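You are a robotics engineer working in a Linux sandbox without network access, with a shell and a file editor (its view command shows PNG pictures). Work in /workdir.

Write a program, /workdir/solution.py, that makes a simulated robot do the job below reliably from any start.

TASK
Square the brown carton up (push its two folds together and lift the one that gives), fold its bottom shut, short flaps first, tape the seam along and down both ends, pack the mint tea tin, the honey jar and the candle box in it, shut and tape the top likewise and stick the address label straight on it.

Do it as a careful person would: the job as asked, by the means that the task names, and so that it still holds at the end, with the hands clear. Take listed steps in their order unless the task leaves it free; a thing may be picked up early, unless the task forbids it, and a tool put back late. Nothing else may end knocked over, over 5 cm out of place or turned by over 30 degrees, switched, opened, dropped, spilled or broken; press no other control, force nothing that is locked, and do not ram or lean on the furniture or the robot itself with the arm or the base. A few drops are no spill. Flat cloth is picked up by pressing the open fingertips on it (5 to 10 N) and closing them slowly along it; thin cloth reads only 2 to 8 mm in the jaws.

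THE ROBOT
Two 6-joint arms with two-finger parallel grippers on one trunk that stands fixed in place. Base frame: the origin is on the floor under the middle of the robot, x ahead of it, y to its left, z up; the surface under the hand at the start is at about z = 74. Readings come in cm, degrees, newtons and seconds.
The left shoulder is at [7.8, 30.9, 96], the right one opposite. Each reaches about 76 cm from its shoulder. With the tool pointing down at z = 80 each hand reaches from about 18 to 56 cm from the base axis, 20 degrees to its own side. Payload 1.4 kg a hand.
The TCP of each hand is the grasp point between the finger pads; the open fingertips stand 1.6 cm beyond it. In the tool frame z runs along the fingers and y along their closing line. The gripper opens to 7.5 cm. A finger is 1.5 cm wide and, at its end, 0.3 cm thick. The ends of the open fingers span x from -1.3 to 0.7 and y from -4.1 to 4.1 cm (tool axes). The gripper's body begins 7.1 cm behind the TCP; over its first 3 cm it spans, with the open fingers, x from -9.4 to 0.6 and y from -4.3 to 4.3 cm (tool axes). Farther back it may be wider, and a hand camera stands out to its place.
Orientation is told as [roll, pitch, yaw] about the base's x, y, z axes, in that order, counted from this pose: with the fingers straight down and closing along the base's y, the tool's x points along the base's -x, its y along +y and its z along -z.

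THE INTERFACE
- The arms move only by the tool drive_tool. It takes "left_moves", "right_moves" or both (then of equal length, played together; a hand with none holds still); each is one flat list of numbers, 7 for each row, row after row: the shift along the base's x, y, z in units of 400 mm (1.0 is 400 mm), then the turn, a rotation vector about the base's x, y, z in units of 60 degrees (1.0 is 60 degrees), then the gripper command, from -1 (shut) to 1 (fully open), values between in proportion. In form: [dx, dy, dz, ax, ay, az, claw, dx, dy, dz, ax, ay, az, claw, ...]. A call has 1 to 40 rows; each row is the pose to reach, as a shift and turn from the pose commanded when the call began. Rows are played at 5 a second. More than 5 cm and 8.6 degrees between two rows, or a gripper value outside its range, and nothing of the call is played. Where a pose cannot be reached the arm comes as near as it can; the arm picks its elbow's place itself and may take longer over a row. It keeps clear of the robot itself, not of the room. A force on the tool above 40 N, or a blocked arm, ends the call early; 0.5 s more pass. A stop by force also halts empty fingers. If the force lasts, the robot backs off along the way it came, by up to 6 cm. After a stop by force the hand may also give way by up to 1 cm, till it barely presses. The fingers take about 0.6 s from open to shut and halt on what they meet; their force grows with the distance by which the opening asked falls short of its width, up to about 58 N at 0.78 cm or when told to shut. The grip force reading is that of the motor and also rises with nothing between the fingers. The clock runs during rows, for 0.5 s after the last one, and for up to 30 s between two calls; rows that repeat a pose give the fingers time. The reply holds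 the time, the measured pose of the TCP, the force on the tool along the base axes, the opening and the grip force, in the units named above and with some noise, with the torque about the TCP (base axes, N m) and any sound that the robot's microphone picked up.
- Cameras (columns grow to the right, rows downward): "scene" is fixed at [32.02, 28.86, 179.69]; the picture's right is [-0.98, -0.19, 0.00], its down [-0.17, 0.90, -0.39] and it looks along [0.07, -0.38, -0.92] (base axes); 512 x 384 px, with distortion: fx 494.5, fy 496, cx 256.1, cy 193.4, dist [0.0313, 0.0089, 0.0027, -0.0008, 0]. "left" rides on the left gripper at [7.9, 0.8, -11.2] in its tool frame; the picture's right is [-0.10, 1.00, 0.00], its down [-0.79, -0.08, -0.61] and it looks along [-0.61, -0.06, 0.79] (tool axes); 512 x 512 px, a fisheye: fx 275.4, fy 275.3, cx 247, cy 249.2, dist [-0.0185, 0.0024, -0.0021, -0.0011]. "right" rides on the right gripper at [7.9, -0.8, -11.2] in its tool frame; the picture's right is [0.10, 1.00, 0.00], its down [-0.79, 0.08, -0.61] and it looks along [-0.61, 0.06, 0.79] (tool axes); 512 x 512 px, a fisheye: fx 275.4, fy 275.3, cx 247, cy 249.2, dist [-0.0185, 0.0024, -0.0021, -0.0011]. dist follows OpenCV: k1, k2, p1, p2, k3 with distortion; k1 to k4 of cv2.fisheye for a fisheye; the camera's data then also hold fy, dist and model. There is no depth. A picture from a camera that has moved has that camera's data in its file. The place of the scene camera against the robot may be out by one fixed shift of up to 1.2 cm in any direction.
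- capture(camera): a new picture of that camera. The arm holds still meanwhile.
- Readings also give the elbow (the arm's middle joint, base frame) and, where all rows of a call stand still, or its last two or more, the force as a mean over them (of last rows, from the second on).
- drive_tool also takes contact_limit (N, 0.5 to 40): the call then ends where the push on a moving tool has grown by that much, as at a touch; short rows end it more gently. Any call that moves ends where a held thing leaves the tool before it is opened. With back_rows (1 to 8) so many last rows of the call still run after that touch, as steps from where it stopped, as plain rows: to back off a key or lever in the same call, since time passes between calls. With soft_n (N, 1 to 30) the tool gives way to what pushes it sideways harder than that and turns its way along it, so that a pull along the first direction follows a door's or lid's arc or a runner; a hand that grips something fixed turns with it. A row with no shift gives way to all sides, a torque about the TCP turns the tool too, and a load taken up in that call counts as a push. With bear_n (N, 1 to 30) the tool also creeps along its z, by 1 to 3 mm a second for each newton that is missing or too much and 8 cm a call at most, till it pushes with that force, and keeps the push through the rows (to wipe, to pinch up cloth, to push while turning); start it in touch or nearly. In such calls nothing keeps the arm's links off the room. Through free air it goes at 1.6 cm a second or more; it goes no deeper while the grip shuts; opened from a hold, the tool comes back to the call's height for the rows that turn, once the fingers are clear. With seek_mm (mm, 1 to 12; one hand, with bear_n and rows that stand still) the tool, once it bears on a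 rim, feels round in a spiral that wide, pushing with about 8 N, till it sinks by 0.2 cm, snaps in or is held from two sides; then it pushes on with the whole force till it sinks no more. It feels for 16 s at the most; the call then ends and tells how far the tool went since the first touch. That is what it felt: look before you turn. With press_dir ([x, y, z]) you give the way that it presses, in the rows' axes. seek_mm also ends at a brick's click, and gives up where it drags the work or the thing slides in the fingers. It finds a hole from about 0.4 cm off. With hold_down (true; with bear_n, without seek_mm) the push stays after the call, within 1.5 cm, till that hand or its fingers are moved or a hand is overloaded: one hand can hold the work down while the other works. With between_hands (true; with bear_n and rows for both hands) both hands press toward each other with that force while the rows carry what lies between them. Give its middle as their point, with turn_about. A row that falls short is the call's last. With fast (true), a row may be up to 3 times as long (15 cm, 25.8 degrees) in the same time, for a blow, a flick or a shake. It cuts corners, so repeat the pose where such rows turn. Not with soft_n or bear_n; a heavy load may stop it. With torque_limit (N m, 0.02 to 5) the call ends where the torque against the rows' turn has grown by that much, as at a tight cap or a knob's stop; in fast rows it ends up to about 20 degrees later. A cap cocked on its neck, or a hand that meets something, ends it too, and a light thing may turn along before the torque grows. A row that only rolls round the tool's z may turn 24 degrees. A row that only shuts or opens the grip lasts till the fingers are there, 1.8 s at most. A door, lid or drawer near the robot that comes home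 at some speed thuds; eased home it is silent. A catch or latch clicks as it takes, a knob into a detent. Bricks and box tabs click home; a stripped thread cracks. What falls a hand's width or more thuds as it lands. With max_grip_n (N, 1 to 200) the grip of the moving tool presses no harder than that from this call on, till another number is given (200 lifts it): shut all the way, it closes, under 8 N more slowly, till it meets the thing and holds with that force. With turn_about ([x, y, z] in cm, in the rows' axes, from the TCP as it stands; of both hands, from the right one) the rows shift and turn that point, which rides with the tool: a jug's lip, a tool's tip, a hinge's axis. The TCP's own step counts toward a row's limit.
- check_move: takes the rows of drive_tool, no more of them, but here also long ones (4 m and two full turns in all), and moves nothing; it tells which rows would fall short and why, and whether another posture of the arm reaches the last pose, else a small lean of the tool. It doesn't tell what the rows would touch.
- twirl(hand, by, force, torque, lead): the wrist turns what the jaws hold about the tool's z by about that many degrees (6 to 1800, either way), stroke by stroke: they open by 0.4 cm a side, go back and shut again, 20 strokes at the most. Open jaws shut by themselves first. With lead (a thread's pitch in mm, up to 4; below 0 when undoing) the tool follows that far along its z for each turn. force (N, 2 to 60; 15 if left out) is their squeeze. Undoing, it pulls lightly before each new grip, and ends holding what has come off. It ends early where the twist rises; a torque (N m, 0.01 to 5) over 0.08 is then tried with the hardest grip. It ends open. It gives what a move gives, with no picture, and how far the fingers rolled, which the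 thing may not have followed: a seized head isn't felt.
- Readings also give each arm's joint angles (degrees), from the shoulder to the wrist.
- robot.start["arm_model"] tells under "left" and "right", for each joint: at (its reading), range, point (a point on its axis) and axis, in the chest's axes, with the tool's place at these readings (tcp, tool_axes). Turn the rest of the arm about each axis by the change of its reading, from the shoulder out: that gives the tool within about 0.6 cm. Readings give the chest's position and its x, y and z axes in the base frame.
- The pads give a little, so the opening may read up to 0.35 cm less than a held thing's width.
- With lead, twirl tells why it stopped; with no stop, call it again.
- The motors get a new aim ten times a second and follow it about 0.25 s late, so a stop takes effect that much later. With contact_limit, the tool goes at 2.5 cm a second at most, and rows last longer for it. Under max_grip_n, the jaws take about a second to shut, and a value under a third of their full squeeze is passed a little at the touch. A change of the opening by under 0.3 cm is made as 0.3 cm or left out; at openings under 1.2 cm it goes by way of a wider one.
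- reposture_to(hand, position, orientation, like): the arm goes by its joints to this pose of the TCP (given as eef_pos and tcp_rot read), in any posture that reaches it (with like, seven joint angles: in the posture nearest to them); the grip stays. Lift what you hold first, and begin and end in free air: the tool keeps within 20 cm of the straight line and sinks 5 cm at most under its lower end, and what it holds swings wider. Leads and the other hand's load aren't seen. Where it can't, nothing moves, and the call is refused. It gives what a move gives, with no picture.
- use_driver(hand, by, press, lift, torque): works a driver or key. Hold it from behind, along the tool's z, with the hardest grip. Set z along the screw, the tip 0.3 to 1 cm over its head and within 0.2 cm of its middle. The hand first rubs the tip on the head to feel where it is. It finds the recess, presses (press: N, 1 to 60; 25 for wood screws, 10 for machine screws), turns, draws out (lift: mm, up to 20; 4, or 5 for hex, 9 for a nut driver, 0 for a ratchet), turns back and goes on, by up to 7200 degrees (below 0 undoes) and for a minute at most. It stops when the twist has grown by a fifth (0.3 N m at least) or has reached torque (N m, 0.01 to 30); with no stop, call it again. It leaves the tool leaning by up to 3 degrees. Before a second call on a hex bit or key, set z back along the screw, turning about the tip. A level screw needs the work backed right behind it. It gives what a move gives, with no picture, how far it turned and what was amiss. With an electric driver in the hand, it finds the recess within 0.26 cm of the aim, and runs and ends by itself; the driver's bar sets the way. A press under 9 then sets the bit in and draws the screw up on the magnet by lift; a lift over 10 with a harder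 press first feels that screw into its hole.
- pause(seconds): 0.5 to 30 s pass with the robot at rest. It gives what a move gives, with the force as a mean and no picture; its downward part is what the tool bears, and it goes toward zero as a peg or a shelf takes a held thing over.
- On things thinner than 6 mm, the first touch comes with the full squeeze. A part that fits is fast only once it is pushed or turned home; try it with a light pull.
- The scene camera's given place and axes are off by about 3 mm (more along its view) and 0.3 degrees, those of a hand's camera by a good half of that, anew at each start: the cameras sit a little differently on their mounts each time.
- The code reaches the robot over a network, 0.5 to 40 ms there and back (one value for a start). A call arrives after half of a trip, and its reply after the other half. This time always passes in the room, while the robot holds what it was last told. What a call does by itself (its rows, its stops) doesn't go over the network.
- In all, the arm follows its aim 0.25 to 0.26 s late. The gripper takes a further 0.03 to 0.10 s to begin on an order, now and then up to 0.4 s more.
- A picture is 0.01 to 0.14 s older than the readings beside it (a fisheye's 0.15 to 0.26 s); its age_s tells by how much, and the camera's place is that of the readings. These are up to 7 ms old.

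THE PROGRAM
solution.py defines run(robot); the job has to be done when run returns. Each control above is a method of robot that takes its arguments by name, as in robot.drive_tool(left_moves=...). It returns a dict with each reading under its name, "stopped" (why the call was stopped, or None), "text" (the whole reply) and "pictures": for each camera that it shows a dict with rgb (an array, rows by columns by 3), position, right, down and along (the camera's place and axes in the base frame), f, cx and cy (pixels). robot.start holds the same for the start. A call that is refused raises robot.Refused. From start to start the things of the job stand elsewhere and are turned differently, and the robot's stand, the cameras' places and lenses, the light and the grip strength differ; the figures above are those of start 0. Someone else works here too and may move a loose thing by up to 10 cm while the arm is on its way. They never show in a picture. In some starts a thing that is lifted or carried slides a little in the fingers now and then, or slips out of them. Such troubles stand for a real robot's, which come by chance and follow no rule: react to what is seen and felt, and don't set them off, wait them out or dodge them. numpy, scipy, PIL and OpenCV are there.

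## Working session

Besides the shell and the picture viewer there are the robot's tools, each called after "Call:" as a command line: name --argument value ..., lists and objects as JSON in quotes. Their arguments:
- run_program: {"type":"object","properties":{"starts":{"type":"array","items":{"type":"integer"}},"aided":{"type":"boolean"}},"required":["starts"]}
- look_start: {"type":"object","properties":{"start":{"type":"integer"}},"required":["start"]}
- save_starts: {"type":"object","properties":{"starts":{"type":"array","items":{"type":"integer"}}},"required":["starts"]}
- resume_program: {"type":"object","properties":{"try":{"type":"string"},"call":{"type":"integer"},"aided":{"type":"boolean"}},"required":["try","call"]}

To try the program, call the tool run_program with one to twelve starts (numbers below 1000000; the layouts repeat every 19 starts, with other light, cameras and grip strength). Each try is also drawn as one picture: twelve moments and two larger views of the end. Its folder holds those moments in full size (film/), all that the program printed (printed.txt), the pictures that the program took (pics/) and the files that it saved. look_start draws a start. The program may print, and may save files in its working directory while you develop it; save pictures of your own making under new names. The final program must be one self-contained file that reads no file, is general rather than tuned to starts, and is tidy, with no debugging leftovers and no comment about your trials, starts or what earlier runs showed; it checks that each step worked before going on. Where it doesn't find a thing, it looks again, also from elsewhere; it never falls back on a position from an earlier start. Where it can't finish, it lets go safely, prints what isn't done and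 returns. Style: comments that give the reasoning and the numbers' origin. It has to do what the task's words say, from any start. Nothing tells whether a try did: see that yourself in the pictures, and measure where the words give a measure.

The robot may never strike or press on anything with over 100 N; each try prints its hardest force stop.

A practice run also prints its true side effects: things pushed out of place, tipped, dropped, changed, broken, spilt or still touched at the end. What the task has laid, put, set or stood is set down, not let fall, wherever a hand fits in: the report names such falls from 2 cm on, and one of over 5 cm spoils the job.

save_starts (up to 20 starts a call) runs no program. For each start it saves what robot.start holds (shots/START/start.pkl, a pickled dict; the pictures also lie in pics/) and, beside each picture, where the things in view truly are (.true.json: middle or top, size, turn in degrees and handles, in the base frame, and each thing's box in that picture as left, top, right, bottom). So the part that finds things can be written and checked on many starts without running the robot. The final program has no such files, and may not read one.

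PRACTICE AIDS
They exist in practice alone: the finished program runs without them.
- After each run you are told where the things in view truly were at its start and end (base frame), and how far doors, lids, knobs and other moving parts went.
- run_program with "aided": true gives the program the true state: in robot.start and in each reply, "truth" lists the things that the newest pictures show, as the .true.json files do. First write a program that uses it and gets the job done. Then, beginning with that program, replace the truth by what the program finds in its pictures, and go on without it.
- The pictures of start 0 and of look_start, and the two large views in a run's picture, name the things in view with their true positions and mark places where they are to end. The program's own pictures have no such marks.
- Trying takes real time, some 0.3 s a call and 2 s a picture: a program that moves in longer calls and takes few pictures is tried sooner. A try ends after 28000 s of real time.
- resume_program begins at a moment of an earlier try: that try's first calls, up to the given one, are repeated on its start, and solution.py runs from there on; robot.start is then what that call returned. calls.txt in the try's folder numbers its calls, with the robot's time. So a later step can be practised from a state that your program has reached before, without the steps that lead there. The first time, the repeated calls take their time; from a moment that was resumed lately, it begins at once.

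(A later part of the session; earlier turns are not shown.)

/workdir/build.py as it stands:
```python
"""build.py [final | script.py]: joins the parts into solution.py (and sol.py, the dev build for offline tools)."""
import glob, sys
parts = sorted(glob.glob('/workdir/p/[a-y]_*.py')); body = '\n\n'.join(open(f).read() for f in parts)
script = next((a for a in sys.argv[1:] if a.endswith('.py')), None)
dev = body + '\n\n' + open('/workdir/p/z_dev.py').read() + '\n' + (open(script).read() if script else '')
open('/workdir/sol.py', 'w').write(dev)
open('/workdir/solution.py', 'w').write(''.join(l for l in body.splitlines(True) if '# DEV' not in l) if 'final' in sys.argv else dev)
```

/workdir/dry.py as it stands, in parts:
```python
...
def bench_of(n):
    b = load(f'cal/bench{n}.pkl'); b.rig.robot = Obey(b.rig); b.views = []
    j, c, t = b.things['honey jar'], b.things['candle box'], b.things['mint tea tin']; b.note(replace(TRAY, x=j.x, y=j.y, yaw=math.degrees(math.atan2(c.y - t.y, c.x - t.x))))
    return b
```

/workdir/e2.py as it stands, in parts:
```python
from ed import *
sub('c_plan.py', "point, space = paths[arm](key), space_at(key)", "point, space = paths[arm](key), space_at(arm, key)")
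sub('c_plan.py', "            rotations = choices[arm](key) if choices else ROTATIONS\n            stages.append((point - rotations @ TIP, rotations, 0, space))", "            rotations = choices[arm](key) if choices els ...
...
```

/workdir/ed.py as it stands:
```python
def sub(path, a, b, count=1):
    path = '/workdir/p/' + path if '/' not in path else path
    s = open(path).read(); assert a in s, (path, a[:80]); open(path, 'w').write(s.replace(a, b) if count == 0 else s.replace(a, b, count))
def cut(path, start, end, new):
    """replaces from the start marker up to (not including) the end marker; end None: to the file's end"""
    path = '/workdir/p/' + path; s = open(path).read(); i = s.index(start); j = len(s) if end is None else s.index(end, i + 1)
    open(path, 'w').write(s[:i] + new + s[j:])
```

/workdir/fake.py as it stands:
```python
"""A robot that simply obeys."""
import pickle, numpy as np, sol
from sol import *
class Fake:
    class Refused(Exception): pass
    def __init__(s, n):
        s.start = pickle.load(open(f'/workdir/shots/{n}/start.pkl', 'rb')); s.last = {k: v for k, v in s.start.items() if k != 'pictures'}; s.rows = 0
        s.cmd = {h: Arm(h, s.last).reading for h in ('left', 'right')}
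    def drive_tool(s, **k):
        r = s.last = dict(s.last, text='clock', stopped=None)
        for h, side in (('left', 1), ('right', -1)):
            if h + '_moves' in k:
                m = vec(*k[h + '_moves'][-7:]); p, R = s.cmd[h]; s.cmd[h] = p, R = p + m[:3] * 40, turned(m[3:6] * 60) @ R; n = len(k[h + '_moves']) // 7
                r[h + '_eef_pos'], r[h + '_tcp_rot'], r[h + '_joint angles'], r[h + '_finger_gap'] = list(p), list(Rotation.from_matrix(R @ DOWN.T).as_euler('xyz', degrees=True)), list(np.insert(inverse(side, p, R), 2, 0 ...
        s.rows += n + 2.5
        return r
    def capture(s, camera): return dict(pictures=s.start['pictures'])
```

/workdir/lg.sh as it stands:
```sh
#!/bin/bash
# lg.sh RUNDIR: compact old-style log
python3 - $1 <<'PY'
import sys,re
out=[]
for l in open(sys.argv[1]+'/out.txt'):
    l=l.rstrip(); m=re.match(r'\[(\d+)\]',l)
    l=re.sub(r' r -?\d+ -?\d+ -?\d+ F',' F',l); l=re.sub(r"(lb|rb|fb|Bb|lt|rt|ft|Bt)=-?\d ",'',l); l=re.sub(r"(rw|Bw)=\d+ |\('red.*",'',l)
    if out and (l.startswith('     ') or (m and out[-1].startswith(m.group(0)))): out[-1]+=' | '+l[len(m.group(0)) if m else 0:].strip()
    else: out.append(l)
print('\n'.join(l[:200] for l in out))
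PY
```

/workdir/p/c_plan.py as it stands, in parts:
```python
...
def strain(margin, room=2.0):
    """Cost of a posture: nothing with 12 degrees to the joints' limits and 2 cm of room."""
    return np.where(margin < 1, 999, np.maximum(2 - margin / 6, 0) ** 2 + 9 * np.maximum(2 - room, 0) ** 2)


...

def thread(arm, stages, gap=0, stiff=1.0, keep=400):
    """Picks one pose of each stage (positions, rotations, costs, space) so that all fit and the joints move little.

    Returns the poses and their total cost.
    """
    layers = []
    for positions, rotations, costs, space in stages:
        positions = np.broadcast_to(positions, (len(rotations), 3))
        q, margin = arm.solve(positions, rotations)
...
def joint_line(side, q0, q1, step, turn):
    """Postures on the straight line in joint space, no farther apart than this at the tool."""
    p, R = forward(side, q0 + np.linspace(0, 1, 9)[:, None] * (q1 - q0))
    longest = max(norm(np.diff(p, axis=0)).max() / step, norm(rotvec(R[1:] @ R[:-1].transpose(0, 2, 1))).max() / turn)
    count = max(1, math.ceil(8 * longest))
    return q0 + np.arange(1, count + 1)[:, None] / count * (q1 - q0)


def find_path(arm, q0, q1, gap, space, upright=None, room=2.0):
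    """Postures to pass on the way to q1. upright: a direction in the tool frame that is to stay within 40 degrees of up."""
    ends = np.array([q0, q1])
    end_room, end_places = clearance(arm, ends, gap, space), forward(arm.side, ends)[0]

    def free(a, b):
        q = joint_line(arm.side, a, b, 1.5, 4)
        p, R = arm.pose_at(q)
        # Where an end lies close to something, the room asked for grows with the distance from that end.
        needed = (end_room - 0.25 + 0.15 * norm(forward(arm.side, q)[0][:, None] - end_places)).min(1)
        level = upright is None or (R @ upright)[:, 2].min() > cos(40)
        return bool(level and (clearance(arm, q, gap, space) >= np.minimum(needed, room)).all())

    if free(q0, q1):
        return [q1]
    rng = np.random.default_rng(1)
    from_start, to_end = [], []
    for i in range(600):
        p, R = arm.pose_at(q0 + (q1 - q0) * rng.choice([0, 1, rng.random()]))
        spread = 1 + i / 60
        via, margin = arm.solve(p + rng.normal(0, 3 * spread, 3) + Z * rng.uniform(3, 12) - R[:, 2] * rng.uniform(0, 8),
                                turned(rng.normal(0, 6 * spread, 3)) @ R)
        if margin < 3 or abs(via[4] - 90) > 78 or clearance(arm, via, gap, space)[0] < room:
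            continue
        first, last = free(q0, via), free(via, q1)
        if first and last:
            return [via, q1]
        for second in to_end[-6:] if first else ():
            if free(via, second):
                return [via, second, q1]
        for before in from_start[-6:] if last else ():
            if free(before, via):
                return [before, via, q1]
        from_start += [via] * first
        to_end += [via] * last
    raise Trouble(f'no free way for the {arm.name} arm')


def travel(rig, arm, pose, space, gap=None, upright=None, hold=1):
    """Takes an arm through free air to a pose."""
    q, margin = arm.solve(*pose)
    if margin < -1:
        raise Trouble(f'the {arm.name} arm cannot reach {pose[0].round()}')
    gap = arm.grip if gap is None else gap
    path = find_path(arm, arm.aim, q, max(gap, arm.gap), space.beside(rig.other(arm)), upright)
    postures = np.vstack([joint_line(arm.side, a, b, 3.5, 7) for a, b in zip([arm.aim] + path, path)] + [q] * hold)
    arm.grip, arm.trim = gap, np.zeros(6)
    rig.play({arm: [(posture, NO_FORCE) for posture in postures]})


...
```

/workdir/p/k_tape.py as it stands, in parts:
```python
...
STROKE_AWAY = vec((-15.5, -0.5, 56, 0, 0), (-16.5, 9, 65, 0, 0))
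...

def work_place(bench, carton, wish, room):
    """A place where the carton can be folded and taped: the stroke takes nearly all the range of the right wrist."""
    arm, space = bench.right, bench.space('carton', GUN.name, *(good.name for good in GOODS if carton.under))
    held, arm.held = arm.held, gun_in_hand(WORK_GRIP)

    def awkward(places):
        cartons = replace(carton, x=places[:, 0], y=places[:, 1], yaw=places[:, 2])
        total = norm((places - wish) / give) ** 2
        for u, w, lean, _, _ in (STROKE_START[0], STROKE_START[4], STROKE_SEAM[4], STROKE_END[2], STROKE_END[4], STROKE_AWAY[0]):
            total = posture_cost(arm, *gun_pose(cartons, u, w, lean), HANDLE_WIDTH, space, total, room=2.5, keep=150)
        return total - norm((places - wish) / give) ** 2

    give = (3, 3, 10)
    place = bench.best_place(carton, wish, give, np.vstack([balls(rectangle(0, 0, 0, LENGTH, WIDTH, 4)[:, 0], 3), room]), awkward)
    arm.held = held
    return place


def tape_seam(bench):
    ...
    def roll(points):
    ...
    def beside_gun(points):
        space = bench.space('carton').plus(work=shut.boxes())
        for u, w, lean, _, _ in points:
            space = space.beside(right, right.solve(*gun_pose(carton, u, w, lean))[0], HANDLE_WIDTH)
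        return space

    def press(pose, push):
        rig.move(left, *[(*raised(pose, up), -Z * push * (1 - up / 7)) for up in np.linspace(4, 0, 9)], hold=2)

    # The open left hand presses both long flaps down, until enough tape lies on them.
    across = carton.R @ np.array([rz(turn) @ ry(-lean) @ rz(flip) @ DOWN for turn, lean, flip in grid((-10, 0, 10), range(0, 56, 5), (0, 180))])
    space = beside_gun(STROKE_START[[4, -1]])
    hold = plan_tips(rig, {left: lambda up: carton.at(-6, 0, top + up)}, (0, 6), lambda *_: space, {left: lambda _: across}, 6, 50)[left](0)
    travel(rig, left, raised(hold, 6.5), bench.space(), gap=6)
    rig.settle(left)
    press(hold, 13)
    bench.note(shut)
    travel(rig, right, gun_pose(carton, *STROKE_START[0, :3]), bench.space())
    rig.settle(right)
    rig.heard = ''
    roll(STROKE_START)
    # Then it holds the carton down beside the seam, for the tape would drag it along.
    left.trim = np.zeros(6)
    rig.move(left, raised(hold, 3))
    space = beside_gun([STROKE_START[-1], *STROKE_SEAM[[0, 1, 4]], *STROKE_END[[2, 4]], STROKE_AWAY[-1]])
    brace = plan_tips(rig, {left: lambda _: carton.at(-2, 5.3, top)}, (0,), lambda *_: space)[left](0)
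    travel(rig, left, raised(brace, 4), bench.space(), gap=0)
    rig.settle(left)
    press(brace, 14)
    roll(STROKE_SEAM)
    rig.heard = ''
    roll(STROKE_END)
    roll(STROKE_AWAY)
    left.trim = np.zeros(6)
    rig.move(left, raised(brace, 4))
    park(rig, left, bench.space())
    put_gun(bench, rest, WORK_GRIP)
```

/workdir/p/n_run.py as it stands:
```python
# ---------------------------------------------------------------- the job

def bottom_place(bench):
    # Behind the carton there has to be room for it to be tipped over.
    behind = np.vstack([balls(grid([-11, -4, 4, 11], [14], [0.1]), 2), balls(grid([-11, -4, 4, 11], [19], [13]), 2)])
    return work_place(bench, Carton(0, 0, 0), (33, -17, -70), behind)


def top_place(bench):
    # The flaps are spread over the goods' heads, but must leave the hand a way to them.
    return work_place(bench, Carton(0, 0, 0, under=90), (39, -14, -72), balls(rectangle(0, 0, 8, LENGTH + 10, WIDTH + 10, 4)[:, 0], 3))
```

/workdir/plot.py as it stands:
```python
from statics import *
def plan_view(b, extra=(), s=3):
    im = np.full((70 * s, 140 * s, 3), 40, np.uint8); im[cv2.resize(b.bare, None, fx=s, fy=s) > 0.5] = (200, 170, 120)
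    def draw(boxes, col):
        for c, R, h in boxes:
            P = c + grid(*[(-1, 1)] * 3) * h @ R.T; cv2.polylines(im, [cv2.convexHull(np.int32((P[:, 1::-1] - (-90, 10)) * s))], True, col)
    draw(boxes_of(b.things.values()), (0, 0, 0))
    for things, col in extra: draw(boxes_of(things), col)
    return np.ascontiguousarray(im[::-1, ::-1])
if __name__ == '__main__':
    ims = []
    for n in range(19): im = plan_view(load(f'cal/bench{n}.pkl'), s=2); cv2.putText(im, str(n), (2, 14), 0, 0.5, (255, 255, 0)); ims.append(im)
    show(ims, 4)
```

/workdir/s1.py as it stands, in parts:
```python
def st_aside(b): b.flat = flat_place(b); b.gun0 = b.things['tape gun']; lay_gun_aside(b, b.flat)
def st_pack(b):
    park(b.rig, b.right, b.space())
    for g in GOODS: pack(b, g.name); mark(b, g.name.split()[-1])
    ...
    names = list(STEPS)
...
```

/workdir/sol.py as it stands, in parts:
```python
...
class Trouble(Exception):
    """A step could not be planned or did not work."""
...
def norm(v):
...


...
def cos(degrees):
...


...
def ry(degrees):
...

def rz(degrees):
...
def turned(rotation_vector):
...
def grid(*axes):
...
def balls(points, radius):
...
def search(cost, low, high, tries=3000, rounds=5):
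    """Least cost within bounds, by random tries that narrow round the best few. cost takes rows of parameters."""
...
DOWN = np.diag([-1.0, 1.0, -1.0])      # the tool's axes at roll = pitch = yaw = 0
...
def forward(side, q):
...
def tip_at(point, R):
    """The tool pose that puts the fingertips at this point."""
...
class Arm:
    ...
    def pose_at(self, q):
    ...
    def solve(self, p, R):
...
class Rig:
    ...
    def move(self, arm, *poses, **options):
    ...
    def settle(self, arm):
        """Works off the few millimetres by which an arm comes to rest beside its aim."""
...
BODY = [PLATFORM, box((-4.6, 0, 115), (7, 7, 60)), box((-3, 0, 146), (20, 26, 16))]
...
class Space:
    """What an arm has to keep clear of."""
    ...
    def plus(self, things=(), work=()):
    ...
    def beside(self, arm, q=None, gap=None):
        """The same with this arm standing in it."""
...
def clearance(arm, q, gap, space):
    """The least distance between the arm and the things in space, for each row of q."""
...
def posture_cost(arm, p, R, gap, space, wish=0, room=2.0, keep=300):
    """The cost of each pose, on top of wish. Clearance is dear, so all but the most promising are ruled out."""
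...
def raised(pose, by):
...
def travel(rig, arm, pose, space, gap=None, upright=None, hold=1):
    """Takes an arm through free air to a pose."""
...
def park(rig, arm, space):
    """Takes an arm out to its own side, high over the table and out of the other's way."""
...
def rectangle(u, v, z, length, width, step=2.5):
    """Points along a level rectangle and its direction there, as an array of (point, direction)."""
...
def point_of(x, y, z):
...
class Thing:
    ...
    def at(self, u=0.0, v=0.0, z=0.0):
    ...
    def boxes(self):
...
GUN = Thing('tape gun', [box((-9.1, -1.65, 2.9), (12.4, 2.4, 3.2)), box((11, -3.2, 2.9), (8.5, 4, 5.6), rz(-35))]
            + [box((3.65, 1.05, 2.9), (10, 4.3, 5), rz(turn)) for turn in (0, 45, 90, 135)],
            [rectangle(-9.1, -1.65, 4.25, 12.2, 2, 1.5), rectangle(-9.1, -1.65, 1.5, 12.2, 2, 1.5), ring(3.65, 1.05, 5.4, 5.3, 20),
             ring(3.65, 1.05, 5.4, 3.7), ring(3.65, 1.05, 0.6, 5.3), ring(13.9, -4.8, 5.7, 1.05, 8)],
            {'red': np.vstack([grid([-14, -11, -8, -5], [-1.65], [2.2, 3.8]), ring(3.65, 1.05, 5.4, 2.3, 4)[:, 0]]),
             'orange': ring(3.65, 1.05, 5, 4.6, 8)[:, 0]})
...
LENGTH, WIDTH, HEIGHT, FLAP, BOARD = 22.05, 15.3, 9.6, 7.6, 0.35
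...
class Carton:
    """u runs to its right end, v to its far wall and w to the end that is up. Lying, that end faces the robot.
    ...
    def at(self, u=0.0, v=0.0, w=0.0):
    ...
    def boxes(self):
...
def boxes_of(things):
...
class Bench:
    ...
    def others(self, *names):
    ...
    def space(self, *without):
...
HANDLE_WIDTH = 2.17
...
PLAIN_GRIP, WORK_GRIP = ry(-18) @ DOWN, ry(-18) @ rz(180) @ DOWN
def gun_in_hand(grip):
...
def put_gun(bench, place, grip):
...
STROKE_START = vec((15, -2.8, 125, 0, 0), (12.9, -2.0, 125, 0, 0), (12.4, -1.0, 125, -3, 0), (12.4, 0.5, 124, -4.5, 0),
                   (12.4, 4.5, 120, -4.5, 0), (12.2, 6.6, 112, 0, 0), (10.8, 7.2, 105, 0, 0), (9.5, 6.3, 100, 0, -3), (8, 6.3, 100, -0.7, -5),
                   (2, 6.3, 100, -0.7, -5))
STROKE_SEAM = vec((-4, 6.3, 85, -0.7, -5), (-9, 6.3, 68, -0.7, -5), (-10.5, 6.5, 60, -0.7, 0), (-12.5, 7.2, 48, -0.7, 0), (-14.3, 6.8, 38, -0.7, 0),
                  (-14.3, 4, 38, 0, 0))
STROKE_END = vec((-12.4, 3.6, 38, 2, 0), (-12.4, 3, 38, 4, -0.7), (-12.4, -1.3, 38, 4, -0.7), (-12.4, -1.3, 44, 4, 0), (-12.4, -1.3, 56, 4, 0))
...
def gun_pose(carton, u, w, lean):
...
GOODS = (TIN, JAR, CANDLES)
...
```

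```bash
cd /workdir; ./lg.sh runs/075_start18 | cut -c1-250 | grep -v "^{" | head -22; cat src/exp.py | head -5; for r in 058 059 060; do echo == $r; ./lg.sh runs/${r}_start18 | cut -c1-230 | grep -v "^{" | grep -n "l [0-9]\|roller" | tail -8; done
```

```text
[305] via1 r 39.8 -54.3 86.5 e -0.2 0.0 -0.1 F -3 5 0
[306] via1 r 39.3 -55.6 85.5 e -0.0 -0.1 0.1 F -2 4 0
[307]  r 39.3 -55.6 76.5 e -0.3 0.1 -0.1 F -0 0 2
[308]  r 39.3 -55.6 76.5 e -0.2 -0.2 -0.2 F -1 -1 2 gap 2.17
[309]  r 39.3 -55.6 90.5 e 0.2 -0.5 0.1 F 1 -1 -6 gap 2.17
  hold [ 0.21 -0.54 -0.82] 60.82873716741805 9.805854797363281
[310] via1 l 35.0 -6.1 91.8 e -1.1 0.7 -1.1 F 3 -4 -1
[311]  l 35.0 -6.1 89.3 e -0.5 0.7 -1.0 F 0 1 7 | rb=90 lt=89 ft=64 Bt=63 rt=95 th=88 [44.8, -10.1, 79.0] -69.0 90
[312]  l 35.0 -6.1 86.8 e -0.5 0.7 -0.9 F -1 1 10 | rb=90 lt=90 ft=86 Bt=85 rt=95 th=88 [44.8, -10.1, 79.0] -69.0 90
[313]  l 35.0 -6.1 85.3 e -0.5 0.7 0.1 F -1 3 18 | rb=90 lt=90 ft=90 Bt=90 rt=95 th=88 [44.8, -10.1, 79.0] -69.0 90
[314]  l 35.0 -6.1 85.3 e -0.5 0.7 0.1 F -2 3 18 | rb=90 lt=90 ft=90 Bt=90 rt=95 th=88 [44.8, -10.1, 79.0] -69.0 90
[315] via0 r 48.9 -40.6 93.2 e -0.1 -0.1 -0.4 F 3 -3 -7 gap 2.17
[316]  r 48.9 -40.6 93.2 e -0.1 -0.0 -0.3 F 4 -5 -5 gap 2.17
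MARK ready call 316
[317]  r 47.7 -37.3 93.2 e -0.4 0.1 -0.1 F 4 -10 -6 gap 2.17
   !! None ['heard: rip'] | roller [12.25 -0.44 -0.06] want (12.5, 0, 125, -6, 0) | rb=90 lt=90 ft=90 Bt=90 rt=95 th=88 [44.8, -10.1, 79.0] -69.0 90
[318]  r 47.2 -36.1 98.8 e -0.1 0.1 0.0 F 3 -7 -7 gap 2.17
   !! None ['heard: snap, rip, rip'] | roller [12.22 -0.18  4.63] want (12.5, 4.5, 120, -6, 0)
[319]  r 44.0 -27.7 104.1 e 0.1 -0.1 -0.2 F 1 -1 4 gap 2.17
   !! None ['heard: rip'] | roller [ 9.73 -0.15  6.12] want (9.5, 6.3, 100, 0, -5)
[320]  r 41.3 -20.7 104.1 e -0.3 0.1 -0.3 F 4 -1 2 gap 2.17
   !! None ['heard: rip, rip'] | roller [ 1.75 -0.55  6.06] want (2, 6.3, 100, -0.7, -5) | rb=90 lt=90 ft=90 Bt=90 rt=95 th=88 [44.8, -10.1, 79.0] -69.0 90
from dev import *
ROOM = [box((60, 0, 73), (90, 200, 18)), box((0, 0, 84), (31.6, 90, 8.4)), box((-4.6, 0, 115), (7, 7, 60)), box((-3, 0, 146), (20, 26, 16)), box((62, -17, 87.3), (1, 66, 32.8), rot(Y, 36))]
PARK = {h: fk(h, V(-35, -10, 98, 72, 90, 0)) for h in HANDS}
def views(b, h, n, seed):
    a = b.arm[h]; rng = np.random.default_rng(seed); s = SIDE[h]
== 058
62:[225]  l 32.6 -12.0 92.9 e -0.0 0.2 -0.3 F 4 -4 2 | lb=98 fb=90 Bb=90 rb=94 th=88 [37.8, -23.1, 86.4] -49.0 90
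64:[226]  l 32.6 -12.0 95.9 e 0.4 -0.2 0.1 F 1 0 -3 | lb=98 fb=90 Bb=90 rb=94 th=88 [37.8, -23.1, 86.4] -49.0 90
65:[227] via0 l 35.0 -14.4 96.3 e 0.1 -0.2 0.1 F -3 5 -2
66:[228]  l 35.0 -14.4 94.8 e -0.0 -0.1 -0.1 F 0 -0 1 | lb=98 fb=90 Bb=90 rb=94 th=88 [37.8, -23.1, 86.4] -49.0 90
67:[229]  l 35.0 -14.4 93.8 e -0.1 0.2 -0.1 F 0 -2 9 | lb=98 fb=90 Bb=90 rb=94 th=88 [37.8, -23.1, 86.4] -49.0 90
68:[230]  l 35.0 -14.4 93.8 e -0.1 0.1 -0.2 F -0 0 10 | lb=98 fb=90 Bb=90 rb=94 th=88 [38.0, -23.3, 86.4] -48.0 90
69:[231]  l 36.6 -16.3 93.8 e -0.6 0.9 -0.3 F -6 7 6 | lb=98 fb=90 Bb=90 rb=94 th=88 [38.9, -24.3, 86.4] -48.0 90
71:[232]  l 36.6 -16.3 96.8 e 0.2 -0.3 0.3 F -1 0 -2 | lb=98 fb=90 Bb=90 rb=94 th=88 [38.9, -24.3, 86.4] -48.0 90
== 059
31:[219]  l 42.3 -8.1 91.0 e 0.1 0.6 -0.2 F -1 1 5 | rb=94 lb=97 fb=90 Bb=90 th=88 [40.6, -15.4, 89.6] -84.0 180
32:[220]  l 42.3 -8.1 91.0 e 0.2 0.7 -0.3 F -1 1 8 | rb=94 lb=97 fb=90 Bb=90 th=88 [40.6, -15.4, 89.6] -84.0 180
33:[221]  l 42.0 -5.6 91.0 e -0.2 -0.4 -0.2 F 2 -4 3 | rb=94 lb=97 fb=90 Bb=90 th=88 [40.5, -15.5, 89.5] -84.0 180
35:[222]  l 42.0 -5.6 94.0 e 0.1 -0.3 0.1 F 0 -0 -2 | rb=94 Bb=90 fb=90 lb=97 th=88 [40.5, -15.3, 89.5] -84.0 180
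36:[223] via0 l 42.3 -8.4 93.8 e 0.6 -0.2 0.1 F -7 6 -3
37:[224]  l 42.3 -8.4 92.3 e -0.0 0.2 -0.3 F 7 -8 3 | rb=94 fb=90 lb=97 Bb=90 th=88 [40.5, -15.3, 89.5] -84.0 180
38:[225]  l 42.3 -8.4 91.3 e -0.1 0.2 0.2 F 6 -6 5 | rb=94 fb=90 lb=97 Bb=90 th=88 [40.5, -15.3, 89.5] -84.0 180
39:[226]  l 42.3 -8.4 91.3 e -0.2 0.3 0.1 F 5 -6 7 | rb=94 fb=90 lb=97 Bb=90 th=88 [40.5, -15.3, 89.5] -84.0 180
== 060
8:[185]  l 36.7 -1.5 81.2 e -0.0 0.1 -0.0 F -1 3 2 | r 42.6 -27.2 81.1 e -0.1 -0.1 -0.3 F 4 -4 -3 | lb=99 rb=95 fb=90 th=88 [32.3, -15.8, 86.4] -76.0 90
9:[186]  l 36.8 -1.7 81.2 e 0.1 -0.0 0.2 F -2 7 2 | r 42.6 -27.0 81.1 e -0.3 0.1 -0.2 F 3 -8 -3 | lb=99 rb=95 fb=90 th=88 [32.3, -15.2, 86.4] -80.0 90
10:[187]  l 36.8 -1.7 82.2 e 0.2 0.0 0.1 F 1 5 -5 | r 42.6 -27.0 82.1 e -0.5 0.1 -0.2 F 2 -6 -3 | lb=99 rb=95 fb=90 th=88 [33.0, -15.0, 87.6] -80.0 94
11:[188]  l 36.8 -1.7 83.2 e 0.3 0.0 0.0 F 1 5 -4 | r 42.6 -27.0 83.1 e -0.5 0.1 -0.2 F 2 -7 -2 | lb=99 rb=95 fb=90 th=88 [34.0, -14.9, 89.3] -79.0 102
12:[189]  l 36.8 -1.7 84.2 e 0.4 -0.3 0.4 F 0 2 -4 | r 42.6 -27.0 84.1 e -0.5 0.4 0.0 F 0 -3 -3 | lb=99 rb=95 fb=90 th=88 [42.5, -13.6, 93.5] -81.0 129
13:[190]  l 36.8 -1.7 85.2 e 0.7 -1.8 2.4 F -0 1 -5 | r 42.6 -27.0 85.1 e -0.6 1.3 0.6 F 0 -1 -2 | rb=94 lb=97 fb=90 th=87 [54.1, -11.2, 89.5] -91.0 180
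15:[191]  l 36.8 -1.7 81.2 e 0.5 -1.7 2.2 F -2 2 2 | r 42.6 -27.0 81.1 e -0.9 1.4 0.7 F -2 -0 3 | rb=94 lb=97 fb=90 th=87 [54.1, -11.2, 89.5] -91.0 180
16:[192]  l 36.3 0.0 81.2 e 0.4 -0.2 0.3 F 1 -2 -4 | r 43.0 -28.8 81.1 e -0.0 0.1 -0.2 F -2 4 2 | rb=94 lb=97 th=87 [54.1, -11.2, 89.5] -91.0 180
```

View /workdir/runs/075_start18/film.png

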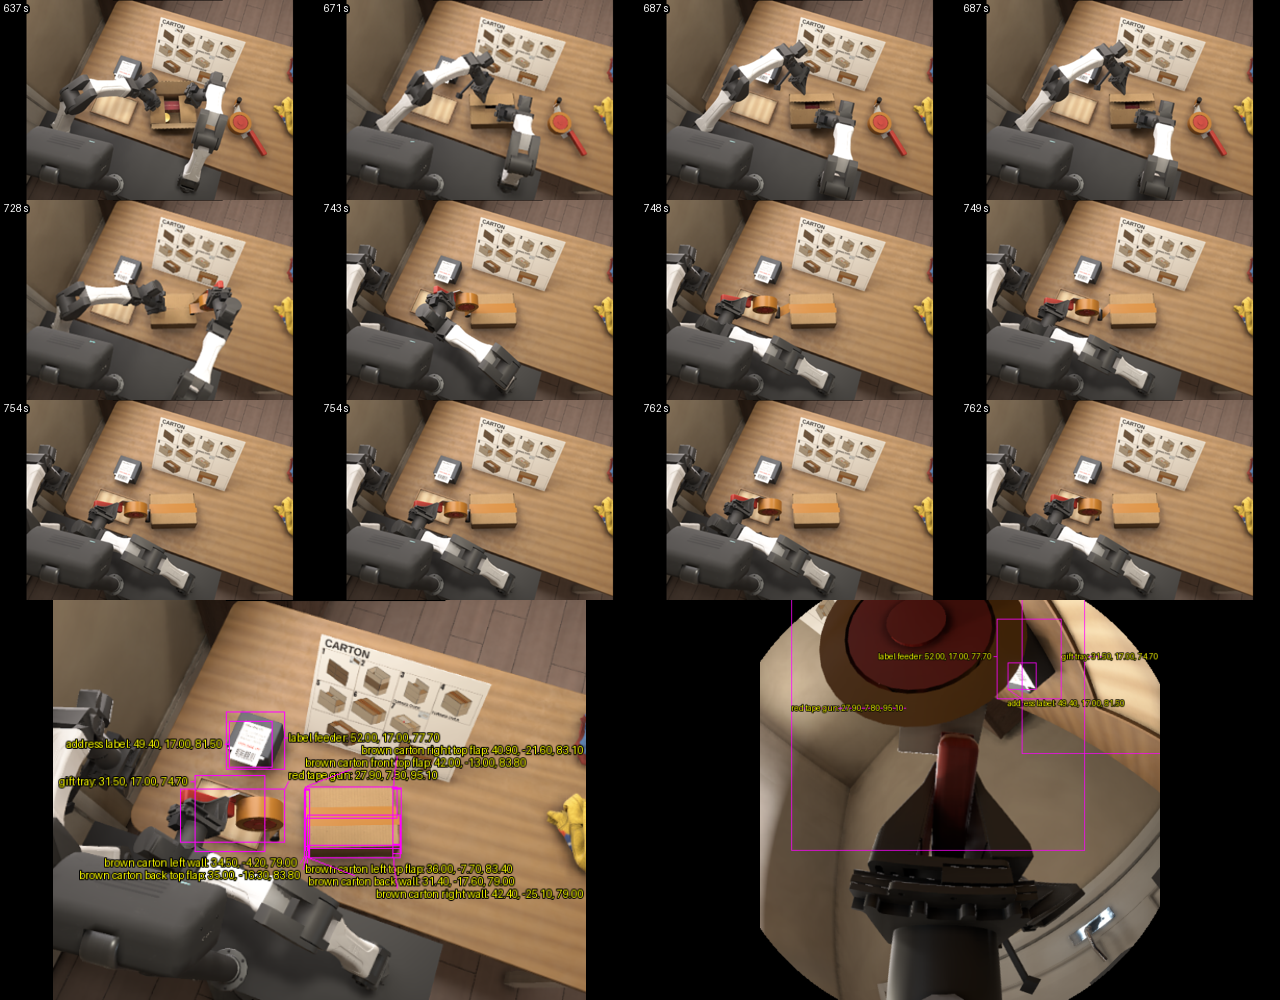

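```bash
cd /workdir; cat > t4.py <<'E'
from dry import *
b = bench_of(1); left, right = b.left, b.right
right.held = gun_in_hand(WORK_GRIP)
for k in list(b.things): b.things.pop(k, None)
top = HEIGHT / 2 + BOARD
pts = [STROKE_START[-1], *STROKE_SEAM[[0, 1, 3, 4]], *STROKE_END[[2, 4]]]
for yaw in [int(a) for a in sys.argv[1:]]:
  for x in (33, 36, 40):
    s = ''
    for y in (-12, -17, -22, -27):
        carton = Carton(x, y, yaw, near=90, far=90); space = b.space().plus(work=carton.boxes()); mc = []
        for u, w, lean, _, _ in pts + [STROKE_START[0]]:
            q, m = right.solve(*gun_pose(carton, u, w, lean)); mc.append((m, clearance(right, q, 2.17, b.space())[0]))
            if u < 10: space = space.beside(right, q, HANDLE_WIDTH)
        def cost(p):
            R = carton.R @ rz(p[:, 2]) @ ry(-p[:, 3]) @ rz(p[:, 4]) @ DOWN
            return posture_cost(left, *tip_at(carton.at(0, 0, top) + point_of(p[:, 0], p[:, 1], 0) @ carton.R.T, R), 0, space, (p[:, 3] / 60) ** 2, keep=150)
        p, c = search(cost, (-8, 4.5, -100, 0, -180), (6, 6.5, 30, 75, 180), 1000, 3)
        s += ' | y%d m%.0f c%.1f: %3.0f u%.0f az%.0f l%.0f' % (y, *np.min(mc, 0), c, p[0], p[2], p[3])
    print(yaw, x, s, flush=True)
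E
python3 t4.py -50 -60 > a.txt & python3 t4.py -70 -80 > b.txt; wait; cat a.txt b.txt
```

```text
-50 33  | y-12 m14 c-2.9:   0 u-8 az-74 l19 | y-17 m11 c-3.0:   0 u-6 az-67 l22 | y-22 m9 c-1.9:   0 u-5 az-50 l27 | y-27 m-6 c2.5:   0 u-6 az-49 l33
-50 36  | y-12 m16 c-0.0:   0 u-7 az-50 l30 | y-17 m12 c0.0:   0 u-5 az-57 l27 | y-22 m10 c0.2:   0 u-7 az-57 l30 | y-27 m-21 c3.8:   0 u-7 az-55 l40
-50 40  | y-12 m17 c3.7:   0 u-7 az-71 l40 | y-17 m13 c3.7:   0 u-7 az-56 l33 | y-22 m11 c4.1:   0 u-4 az-40 l41 | y-27 m-21 c6.3:   1 u-2 az-27 l49
-60 33  | y-12 m11 c1.1:  32 u-8 az-70 l40 | y-17 m10 c0.5:   0 u-7 az-63 l41 | y-22 m10 c0.5:   0 u-7 az-55 l39 | y-27 m9 c0.6:   1 u-5 az-44 l43
-60 36  | y-12 m14 c3.5:  76 u-7 az-18 l36 | y-17 m14 c3.3:   1 u-8 az-62 l52 | y-22 m11 c3.3:   1 u-7 az-58 l43 | y-27 m9 c3.6:   1 u-4 az-36 l48
-60 40  | y-12 m19 c6.0:  81 u-7 az-34 l41 | y-17 m17 c6.4:  23 u-7 az-39 l48 | y-22 m13 c6.8:   2 u-8 az-50 l68 | y-27 m11 c6.7:   1 u-1 az-35 l67
-70 33  | y-12 m9 c4.6: 175 u-6 az5 l30 | y-17 m9 c4.6:  75 u-7 az-31 l41 | y-22 m9 c4.6:  41 u-8 az-40 l47 | y-27 m9 c4.7:   9 u-8 az-44 l66
-70 36  | y-12 m11 c6.2: 191 u-8 az-5 l29 | y-17 m11 c6.0: 111 u-7 az-15 l46 | y-22 m12 c6.7:  63 u-8 az-25 l55 | y-27 m11 c6.6:  20 u-8 az-44 l72
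-70 40  | y-12 m15 c6.5: 252 u-8 az-9 l39 | y-17 m16 c6.2: 132 u-8 az-16 l52 | y-22 m16 c7.2:  93 u-7 az-24 l69 | y-27 m13 c7.2:  42 u-7 az-26 l70
-80 33  | y-12 m-21 c5.4: 273 u-8 az-13 l32 | y-17 m7 c6.3: 243 u-8 az-11 l37 | y-22 m8 c6.3: 171 u-8 az-19 l58 | y-27 m8 c6.5: 122 u-8 az-20 l64
-80 36  | y-12 m-4 c6.8: 360 u-8 az-4 l34 | y-17 m9 c6.6: 261 u-8 az-18 l47 | y-22 m10 c6.4: 236 u-8 az-17 l49 | y-27 m11 c6.8: 181 u-8 az-17 l60
-80 40  | y-12 m9 c7.5: 461 u-8 az18 l37 | y-17 m12 c7.0: 348 u-8 az-20 l55 | y-22 m13 c6.8: 357 u-8 az-13 l58 | y-27 m15 c7.8: 253 u-8 az-14 l68
```

```bash
cd /workdir; python3 - <<'E'
from ed import *
sub('n_run.py', '(33, -17, -70), behind', '(36, -21, -58), (3, 3, 4), behind')
sub('n_run.py', "(39, -14, -72), balls(rectangle(0, 0, 8, LENGTH + 10, WIDTH + 10, 4)[:, 0], 3))", "(38, -12, -74), (3, 2, 10), balls(rectangle(0, 0, 8, LENGTH + 6, WIDTH + 6, 4)[:, 0], 3))")
sub('k_tape.py', "def work_place(bench, carton, wish, room):", "def work_place(bench, carton, wish, give, room):")
sub('k_tape.py', "    give = (3, 3, 10)\n", "")
sub('k_tape.py', "    arm, space = bench.right, bench.space('carton', GUN.name, *(good.name for good in GOODS if carton.under))\n",
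 "    gone = [good.name for good in GOODS if carton.under]\n    arm, space = bench.right, Space(BODY + boxes_of(bench.others('carton', GUN.name, *gone)))\n")
cut('k_tape.py', "    # Then it holds the carton down", "    put_gun(bench, rest", '''    left.trim = np.zeros(6)
    rig.move(left, raised(hold, 3))
    if not carton.under:
        # The empty carton is so light that the tape would drag it along, so the left hand holds it down beside the seam.
        space = beside_gun([STROKE_START[-1], *STROKE_SEAM[[0, 1, 3, 4]], *STROKE_END[[2, 4]]])

        def bracing(x):
            """x: the place along the seam, and the direction, size and roll of the hand's lean."""
            return tip_at(carton.at(0, 5.3, top) + x[..., :1] * carton.R[:, 0], carton.R @ rz(x[..., 1]) @ ry(-x[..., 2]) @ rz(x[..., 3]) @ DOWN)

        x, cost = search(lambda x: posture_cost(left, *bracing(x), 0, space, (x[:, 0] / 6) ** 2 + (x[:, 2] / 40) ** 2, keep=150), (-8, -100, 0, -180), (2, 30, 65, 180), 1500, 3)
        print('  hand brace', x, '%.0f' % cost)  # DEV
        travel(rig, left, raised(bracing(x), 4), bench.space(), gap=0)
        rig.settle(left)
        press(bracing(x), 14)
    else:
        park(rig, left, bench.space())
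    roll(STROKE_SEAM)
    rig.heard = ''
    roll(STROKE_END)
    roll(STROKE_AWAY)
    if not carton.under:
        left.trim = np.zeros(6)
        rig.move(left, raised(bracing(x), 3))
        park(rig, left, bench.space())
''')
E
python3 build.py s1.py; (timeout 570 python3 t2.py 0 1 2 3 8 9 12 13 14 > a.txt 2>&1 &  timeout 570 python3 t2.py 4 5 6 7 10 11 15 16 17 18 > b.txt 2>&1; wait); cat a.txt b.txt
```

```text
0 28s  @40,-30,-89(2) @42,-64,19(2) asid| 9/13 squa| @36,-21,-58(0) 35 up| 12/9 bott| 2 3 tape| 2 over| @39,-16,-76(9) 11 upri| 0/1 spre| 2 tin| 7 jar| 53 box| pack| 6/4 top| 4 tape| back| 4 2002 1 labe|
1 14s  @38,-28,-91(1) @41,-65,17(5) asid| 56/19 squa| @36,-21,-58(0) 23 up| 2/11 bott| 3 3 tape| 1 over| @38,-16,-81(5) 7 !! no free way for the left arm ['<lambda>', 'stand_up', 'approach', 'travel', 'find_path']
2 29s  @39,-25,-91(2) @44,-60,31(4) asid| 10/28 squa| @34,-21,-61(1) 23 up| 2/5 bott| 17 3 tape| 1 over| @39,-13,-75(1) 9 upri| 0/1 spre| 7 tin| 5 jar| 24 box| pack| 19/4 top| 4 tape| back| 2 52 1 labe|
3 16s  @40,-25,-95(1) @35,-58,8(4) asid| 8/17 squa| @36,-20,-58(0) 9 up| 20/16 bott| 8 3 tape| 1 over| @39,-16,-72(8) 7 !! no free way for the left arm ['<lambda>', 'stand_up', 'approach', 'travel', 'find_path']
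8 27s  @38,-29,-90(1) @44,-64,20(12) asid| 26/21 squa| @35,-20,-59(0) 46 up| 2/2 bott| 11 3 tape| 2 over| @36,-16,-83(13) 10 upri| 1/1 spre| 2 tin| 8 jar| 26 box| pack| 22/4 top| !! the left arm cannot reach [ 36. -10.  92.] ['tape_seam', 'travel']
9 29s  @37,-25,-92(0) @34,-63,8(0) asid| 13/32 squa| @32,-20,-65(5) 37 up| 7/13 bott| 59 3 tape| 1 over| @38,-14,-77(2) 16 upri| 1/1 spre| 5 tin| 3 jar| 23 box| pack| 14/5 top| !! the left arm cannot reach [37. -8. 92.] ['tape_seam', 'travel']
12 15s  @39,-20,-89(0) @38,-58,36(0) asid| 10/32 squa| @36,-21,-57(0) 27 up| 1/3 bott| 3 3 tape| 1 over| @38,-12,-75(0) 7 !! no free way for the left arm ['<lambda>', 'stand_up', 'approach', 'travel', 'find_path']
13 15s  @38,-23,-88(0) @32,-57,5(5) asid| 11/17 squa| @36,-21,-58(0) 33 up| 19/15 bott| 3 3 tape| 1 over| @39,-13,-76(0) 11 !! no free way for the left arm ['<lambda>', 'stand_up', 'approach', 'travel', 'find_path']
14 29s  @38,-28,-86(0) @30,-67,21(4) asid| 10/20 squa| @33,-21,-64(4) 24 up| 10/4 bott| 19 3 tape| 1 over| @40,-14,-80(2) 13 upri| 0/1 spre| 21 tin| 4 jar| 27 box| pack| 25/3 top| 4 tape| back| 3 241 1 labe|
4 14s  @38,-32,-87(3) @37,-66,32(6) asid| 11/17 squa| @36,-21,-58(0) 20 up| 2/3 bott| 6 2 tape| 1 over| @39,-17,-76(25) 8 !! no free way for the left arm ['<lambda>', 'stand_up', 'approach', 'travel', 'find_path']
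5 15s  @43,-20,-78(0) @37,-53,17(3) asid| 7/14 squa| @36,-21,-58(0) 21 up| 2/2 bott| 2 2 tape| 2 over| @38,-11,-75(0) 8 !! no free way for the left arm ['<lambda>', 'stand_up', 'approach', 'travel', 'find_path']
6 31s  @42,-32,-89(3) @37,-65,19(6) asid| 9/19 squa| @36,-21,-58(0) 64 up| 9/10 bott| 3 3 tape| 2 over| @35,-15,-83(36) 7 upri| 1/1 spre| 1 tin| 2 jar| 24 box| pack| 10/5 top| 4 tape| back| 62 78 !! no free way for the left arm ['st_label', 'stick_label', 'approach', 'travel', 'find_path']
7 28s  @36,-32,-86(4) @42,-66,23(11) asid| 13/24 squa| @37,-20,-58(17) 55 up| 6/14 bott| 16 3 tape| 2 over| @37,-16,-78(72) 6 upri| 0/1 spre| 1 tin| 4 jar| 28 box| pack| 54/6 top| 3 tape| back| 26 1467 1 labe|
10 31s  @43,-28,-89(0) @33,-62,45(6) asid| 9/15 squa| @36,-21,-58(0) 17 up| 2/4 bott| 3 2 tape| 1 over| @39,-16,-76(8) 8 upri| 0/1 spre| 2 tin| 13 jar| 51 box| pack| 16/4 top| 3 tape| back| 0 3 1 labe|
11 16s  @39,-19,-90(0) @35,-58,34(0) asid| 12/13 squa| @34,-21,-62(2) 32 up| 8/19 bott| 11 3 tape| 0 over| @39,-11,-77(0) 16 !! no free way for the left arm ['<lambda>', 'stand_up', 'approach', 'travel', 'find_path']
15 14s  @40,-32,-89(2) @39,-68,10(5) asid| 8/16 squa| @36,-22,-58(0) 25 up| 19/15 bott| 4 3 tape| 1 over| @39,-17,-78(42) 11 !! no free way for the left arm ['<lambda>', 'stand_up', 'approach', 'travel', 'find_path']
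16 15s  @39,-21,-91(0) @32,-58,34(2) asid| 9/13 squa| @33,-21,-63(2) 22 up| 15/17 bott| 23 3 tape| 1 over| @38,-12,-77(0) 10 !! no free way for the left arm ['<lambda>', 'stand_up', 'approach', 'travel', 'find_path']
17 9s  @44,-24,-80(1) @48,-58,25(0) asid| 9/23 squa| @40,-21,-58(3) 32 up| 2/4 bott| !! the left arm cannot reach [ 37. -15.  99.] ['tape_seam', 'travel']
18 10s  @41,-22,-85(0) @37,-60,10(1) asid| 8/18 squa| @36,-20,-58(0) 19 up| 2/4 bott| 4 !! the left arm cannot reach [ 40. -15.  97.] ['tape_seam', 'travel']
```

```bash
cd /workdir; python3 - <<'E'
from ed import *
cut('c_plan.py', "def find_path(", "def travel(", '''def find_path(arm, q0, q1, gap, space, upright=None, room=2.0):
    """Postures to pass on the way to q1, found by growing a tree of free lines from each end until they meet.

    upright: a direction in the tool frame that is to stay within 40 degrees of up.
    """
    ends = np.array([q0, q1])
    end_room, end_places = clearance(arm, ends, gap, space), forward(arm.side, ends)[0]

    def advance(a, b):
        """The postures on the line from a to b as far as it is free, and whether that is all of it."""
        q = joint_line(arm.side, a, b, 1.5, 4)
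        # Where an end lies close to something, the room asked for grows with the distance from that end.
        needed = np.minimum((end_room - 0.25 + 0.15 * norm(forward(arm.side, q)[0][:, None] - end_places)).min(1), room)
        level = np.full(len(q), True) if upright is None else (arm.pose_at(q)[1] @ upright)[:, 2] > cos(40)
        for i in range(0, len(q), 12):
            free = level[i:i + 12] & (clearance(arm, q[i:i + 12], gap, space) >= needed[i:i + 12])
            if not free.all():
                return q[:i + free.argmin()], False
        return q, True

    def grow(tree, q):
        """A tree is a list of paths from its end. Extends the path that comes nearest to q."""
        path = min(tree, key=lambda path: norm((path[-1] - q) * (2, 2, 2, 1, 1, 0.5)))
        line, there = advance(path[-1], q)
        if there or len(line) > 1:
            tree.append(path + [line[-1 if there else -2]])
        return there

    rng, trees = np.random.default_rng(1), ([[q0]], [[q1]])
    met = grow(trees[0], q1)
    trees[1].append([q1, q1])
    for i in range(1200):
        if met:
            break
        own, other = trees[i % 2], trees[1 - i % 2]
        p, R = arm.pose_at(own[rng.integers(len(own))][-1])
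        spread = rng.uniform(0.5, 4)
        via, margin = arm.solve(p + spread * (rng.normal(0, 2, 3) + Z * rng.uniform(0, 4) - R[:, 2] * rng.uniform(0, 3)),
                                turned(rng.normal(0, 7 * spread, 3)) @ R)
        count = len(own)
        if margin > 2 and abs(via[4] - 90) < 80:
            grow(own, via)
        met = len(own) > count and grow(other, own[-1][-1])
    if not met:
        raise Trouble(f'no free way for the {arm.name} arm')
    rest, path = trees[0][-1][1:] + trees[1][-1][-2::-1], [q0]
    while rest:
        k = next((k for k in range(len(rest) - 1, 0, -1) if advance(path[-1], rest[k])[1]), 0)
        path, rest = path + [rest[k]], rest[k + 1:]
    return path[1:]


''')
sub('c_plan.py', "def thread(", '''def best_pose(arm, points, rotations, gap, space, wish=0, above=3.0):
    """Of these poses of the fingertips, the one that fits best, also on the way down to it."""
    p, R = tip_at(points, rotations)
    cost = posture_cost(arm, p + above * Z, R, gap, space, posture_cost(arm, p, R, gap, space, wish))
    k = cost.argmin()
    print('  hand pose', arm.name, R[k, :, 2] * 10, '%.0f' % cost[k])  # DEV
    if cost[k] > 500:
        raise Trouble(f'the {arm.name} arm cannot reach {p[k].round()}')
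    return p[k], R[k]


def thread(''')
cut('k_tape.py', "    # The open left hand presses both", "    travel(rig, left, raised(hold, 6.5)", '''    # The open left hand presses both long flaps down, until enough tape lies on them.
    u, turn, lean, flip = grid((-7, -6, -5), range(-20, 21, 5), range(0, 61, 4), (0, 180)).T
    hold = best_pose(left, carton.at(0, 0, top) + u[:, None] * carton.R[:, 0], carton.R @ rz(turn) @ ry(-lean) @ rz(flip) @ DOWN, 6,
                     beside_gun(STROKE_START[[4, -1]]), (turn / 10) ** 2 + (lean / 30) ** 2, above=6.5)
''')
cut('k_tape.py', "        space = beside_gun([STROKE_START[-1]", "    else:\n        park", '''        u, way, lean, turn = grid((-7, -4, -1), range(-90, 10, 10), range(20, 66, 7), range(0, 360, 20)).T
        brace = best_pose(left, carton.at(0, 5.3, top) + u[:, None] * carton.R[:, 0], carton.R @ rz(way) @ ry(-lean) @ rz(turn) @ DOWN, 0,
                          beside_gun([STROKE_START[-1], *STROKE_SEAM[[0, 1, 3, 4]], *STROKE_END[[2, 4]]]), (u / 6) ** 2 + (lean / 40) ** 2, above=4)
        travel(rig, left, raised(brace, 4), bench.space(), gap=0)
        rig.settle(left)
        press(brace, 14)
''')
sub('k_tape.py', "raised(bracing(x), 3)", "raised(brace, 3)")
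sub('c_plan.py', "    cost = posture_cost(arm, p + above * Z, R, gap, space, posture_cost(arm, p, R, gap, space, wish))\n", "    wish = wish + strain(arm.solve(p + above * Z, R)[1])\n    cost = posture_cost(arm, p + above * Z, R, gap, space, posture_cost(arm, p, R, gap, space, wish, keep=2000))\n")
E
python3 build.py s1.py; (timeout 570 python3 t2.py 0 1 2 3 8 9 12 13 14 > a.txt 2>&1 &  timeout 570 python3 t2.py 4 5 6 7 10 11 15 16 17 18 > b.txt 2>&1; wait); cat a.txt b.txt
```

```text
0 30s  @40,-30,-89(2) @42,-64,19(2) asid| 9/13 squa| @36,-21,-58(0) 35 up| 12/9 bott| 1 2 tape| 2 over| @39,-16,-76(9) 11 upri| 0/1 spre| 2 tin| 7 jar| 53 box| pack| 6/4 top| 0 tape| back| 4 2002 1 labe|
1 31s  @38,-28,-91(1) @41,-65,17(5) asid| 56/19 squa| @36,-21,-58(0) 23 up| 2/11 bott| 1 2 tape| 1 over| @38,-16,-81(5) 7 upri| 1/1 spre| 1 tin| 5 jar| 25 box| pack| 10/4 top| 0 tape| back| 8 1391 1 labe|
2 31s  @39,-25,-91(2) @44,-60,31(4) asid| 10/28 squa| @34,-21,-61(1) 23 up| 2/5 bott| 1 3 tape| 1 over| @39,-13,-75(1) 9 upri| 0/1 spre| 7 tin| 5 jar| 24 box| pack| 19/4 top| 0 tape| back| 2 52 1 labe|
3 30s  @40,-25,-95(1) @35,-58,8(4) asid| 8/17 squa| @36,-20,-58(0) 9 up| 20/16 bott| 1 3 tape| 1 over| @39,-16,-72(8) 7 upri| 0/1 spre| 18 tin| 6 jar| 23 box| pack| 5/4 top| 0 tape| back| 1 84 1 labe|
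8 30s  @38,-29,-90(1) @44,-64,20(12) asid| 26/21 squa| @35,-20,-59(0) 46 up| 2/2 bott| 1 3 tape| 2 over| @36,-16,-83(13) 10 upri| 1/1 spre| 2 tin| 8 jar| 26 box| pack| 22/4 top| 0 tape| back| 8 1324 1 labe|
9 30s  @37,-25,-92(0) @34,-63,8(0) asid| 13/32 squa| @32,-20,-65(5) 37 up| 7/13 bott| 1 5 tape| 1 over| @38,-14,-77(2) 16 upri| 1/1 spre| 5 tin| 3 jar| 23 box| pack| 14/5 top| 0 tape| back| 8 389 1 labe|
12 30s  @39,-20,-89(0) @38,-58,36(0) asid| 10/32 squa| @36,-21,-57(0) 27 up| 1/3 bott| 1 3 tape| 1 over| @38,-12,-75(0) 7 upri| 0/1 spre| 1 tin| 3 jar| 23 box| pack| 7/4 top| 0 tape| back| 2 10 1 labe|
13 30s  @38,-23,-88(0) @32,-57,5(5) asid| 11/17 squa| @36,-21,-58(0) 33 up| 19/15 bott| 1 2 tape| 1 over| @39,-13,-76(0) 11 upri| 0/1 spre| 1 tin| 2 jar| 12 box| pack| 6/4 top| 0 tape| back| 0 6 1 labe|
14 30s  @38,-28,-86(0) @30,-67,21(4) asid| 10/20 squa| @33,-21,-64(4) 24 up| 10/4 bott| 1 4 tape| 1 over| @40,-14,-80(2) 13 upri| 0/1 spre| 21 tin| 4 jar| 27 box| pack| 25/3 top| 0 tape| back| 3 241 1 labe|
4 20s  @38,-32,-87(3) @37,-66,32(6) asid| 11/17 squa| @36,-21,-58(0) 20 up| 2/3 bott| 1 3 tape| 1 over| @39,-17,-76(25) 8 upri| 0/1 spre| 2 tin| 13 jar| 80 !! the left hand cannot set the candle box into the carton ['st_pack', 'pack', 'approach', 'hover', 'plan_packing']
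5 30s  @43,-20,-78(0) @37,-53,17(3) asid| 7/14 squa| @36,-21,-58(0) 21 up| 2/2 bott| 1 3 tape| 2 over| @38,-11,-75(0) 8 upri| 0/1 spre| 1 tin| 4 jar| 18 box| pack| 8/4 top| 0 tape| back| 0 3 1 labe|
6 33s  @42,-32,-89(3) @37,-65,19(6) asid| 9/19 squa| @36,-21,-58(0) 64 up| 9/10 bott| 1 3 tape| 2 over| @35,-15,-83(36) 7 upri| 1/1 spre| 1 tin| 2 jar| 24 box| pack| 10/5 top| 0 tape| back| 62 78 !! no free way for the left arm ['st_label', 'stick_label', 'approach', 'travel', 'find_path']
7 30s  @36,-32,-86(4) @42,-66,23(11) asid| 13/24 squa| @37,-20,-58(17) 55 up| 6/14 bott| 1 3 tape| 2 over| @37,-16,-78(72) 6 upri| 0/1 spre| 1 tin| 4 jar| 28 box| pack| 54/6 top| 0 tape| back| 26 1467 1 labe|
10 30s  @43,-28,-89(0) @33,-62,45(6) asid| 9/15 squa| @36,-21,-58(0) 17 up| 2/4 bott| 1 3 tape| 1 over| @39,-16,-76(8) 8 upri| 0/1 spre| 2 tin| 13 jar| 51 box| pack| 16/4 top| 0 tape| back| 0 3 1 labe|
11 30s  @39,-19,-90(0) @35,-58,34(0) asid| 12/13 squa| @34,-21,-62(2) 32 up| 8/19 bott| 1 3 tape| 0 over| @39,-11,-77(0) 16 upri| 0/1 spre| 1 tin| 2 jar| 22 box| pack| 14/3 top| 0 tape| back| 6 65 1 labe|
15 30s  @40,-32,-89(2) @39,-68,10(5) asid| 8/16 squa| @36,-22,-58(0) 25 up| 19/15 bott| 1 2 tape| 1 over| @39,-17,-78(42) 11 upri| 0/1 spre| 46 tin| 7 jar| 21 box| pack| 11/3 top| 0 tape| back| 2 2001 1 labe|
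16 30s  @39,-21,-91(0) @32,-58,34(2) asid| 9/13 squa| @33,-21,-63(2) 22 up| 15/17 bott| 1 3 tape| 1 over| @38,-12,-77(0) 10 upri| 0/1 spre| 1 tin| 2 jar| 14 box| pack| 11/3 top| 0 tape| back| 9 338 1 labe|
17 30s  @44,-24,-80(1) @48,-58,25(0) asid| 9/23 squa| @40,-21,-58(3) 32 up| 2/4 bott| 1 4 tape| 3 over| @39,-14,-76(2) 6 upri| 0/1 spre| 1 tin| 5 jar| 28 box| pack| 10/4 top| 0 tape| back| 0 3 1 labe|
18 31s  @41,-22,-85(0) @37,-60,10(1) asid| 8/18 squa| @36,-20,-58(0) 19 up| 2/4 bott| 1 3 tape| 1 over| @41,-12,-77(2) 7 upri| 1/1 spre| 1 tin| 2 jar| 23 box| pack| 20/3 top| 0 tape| back| 2 177 1 labe|
```

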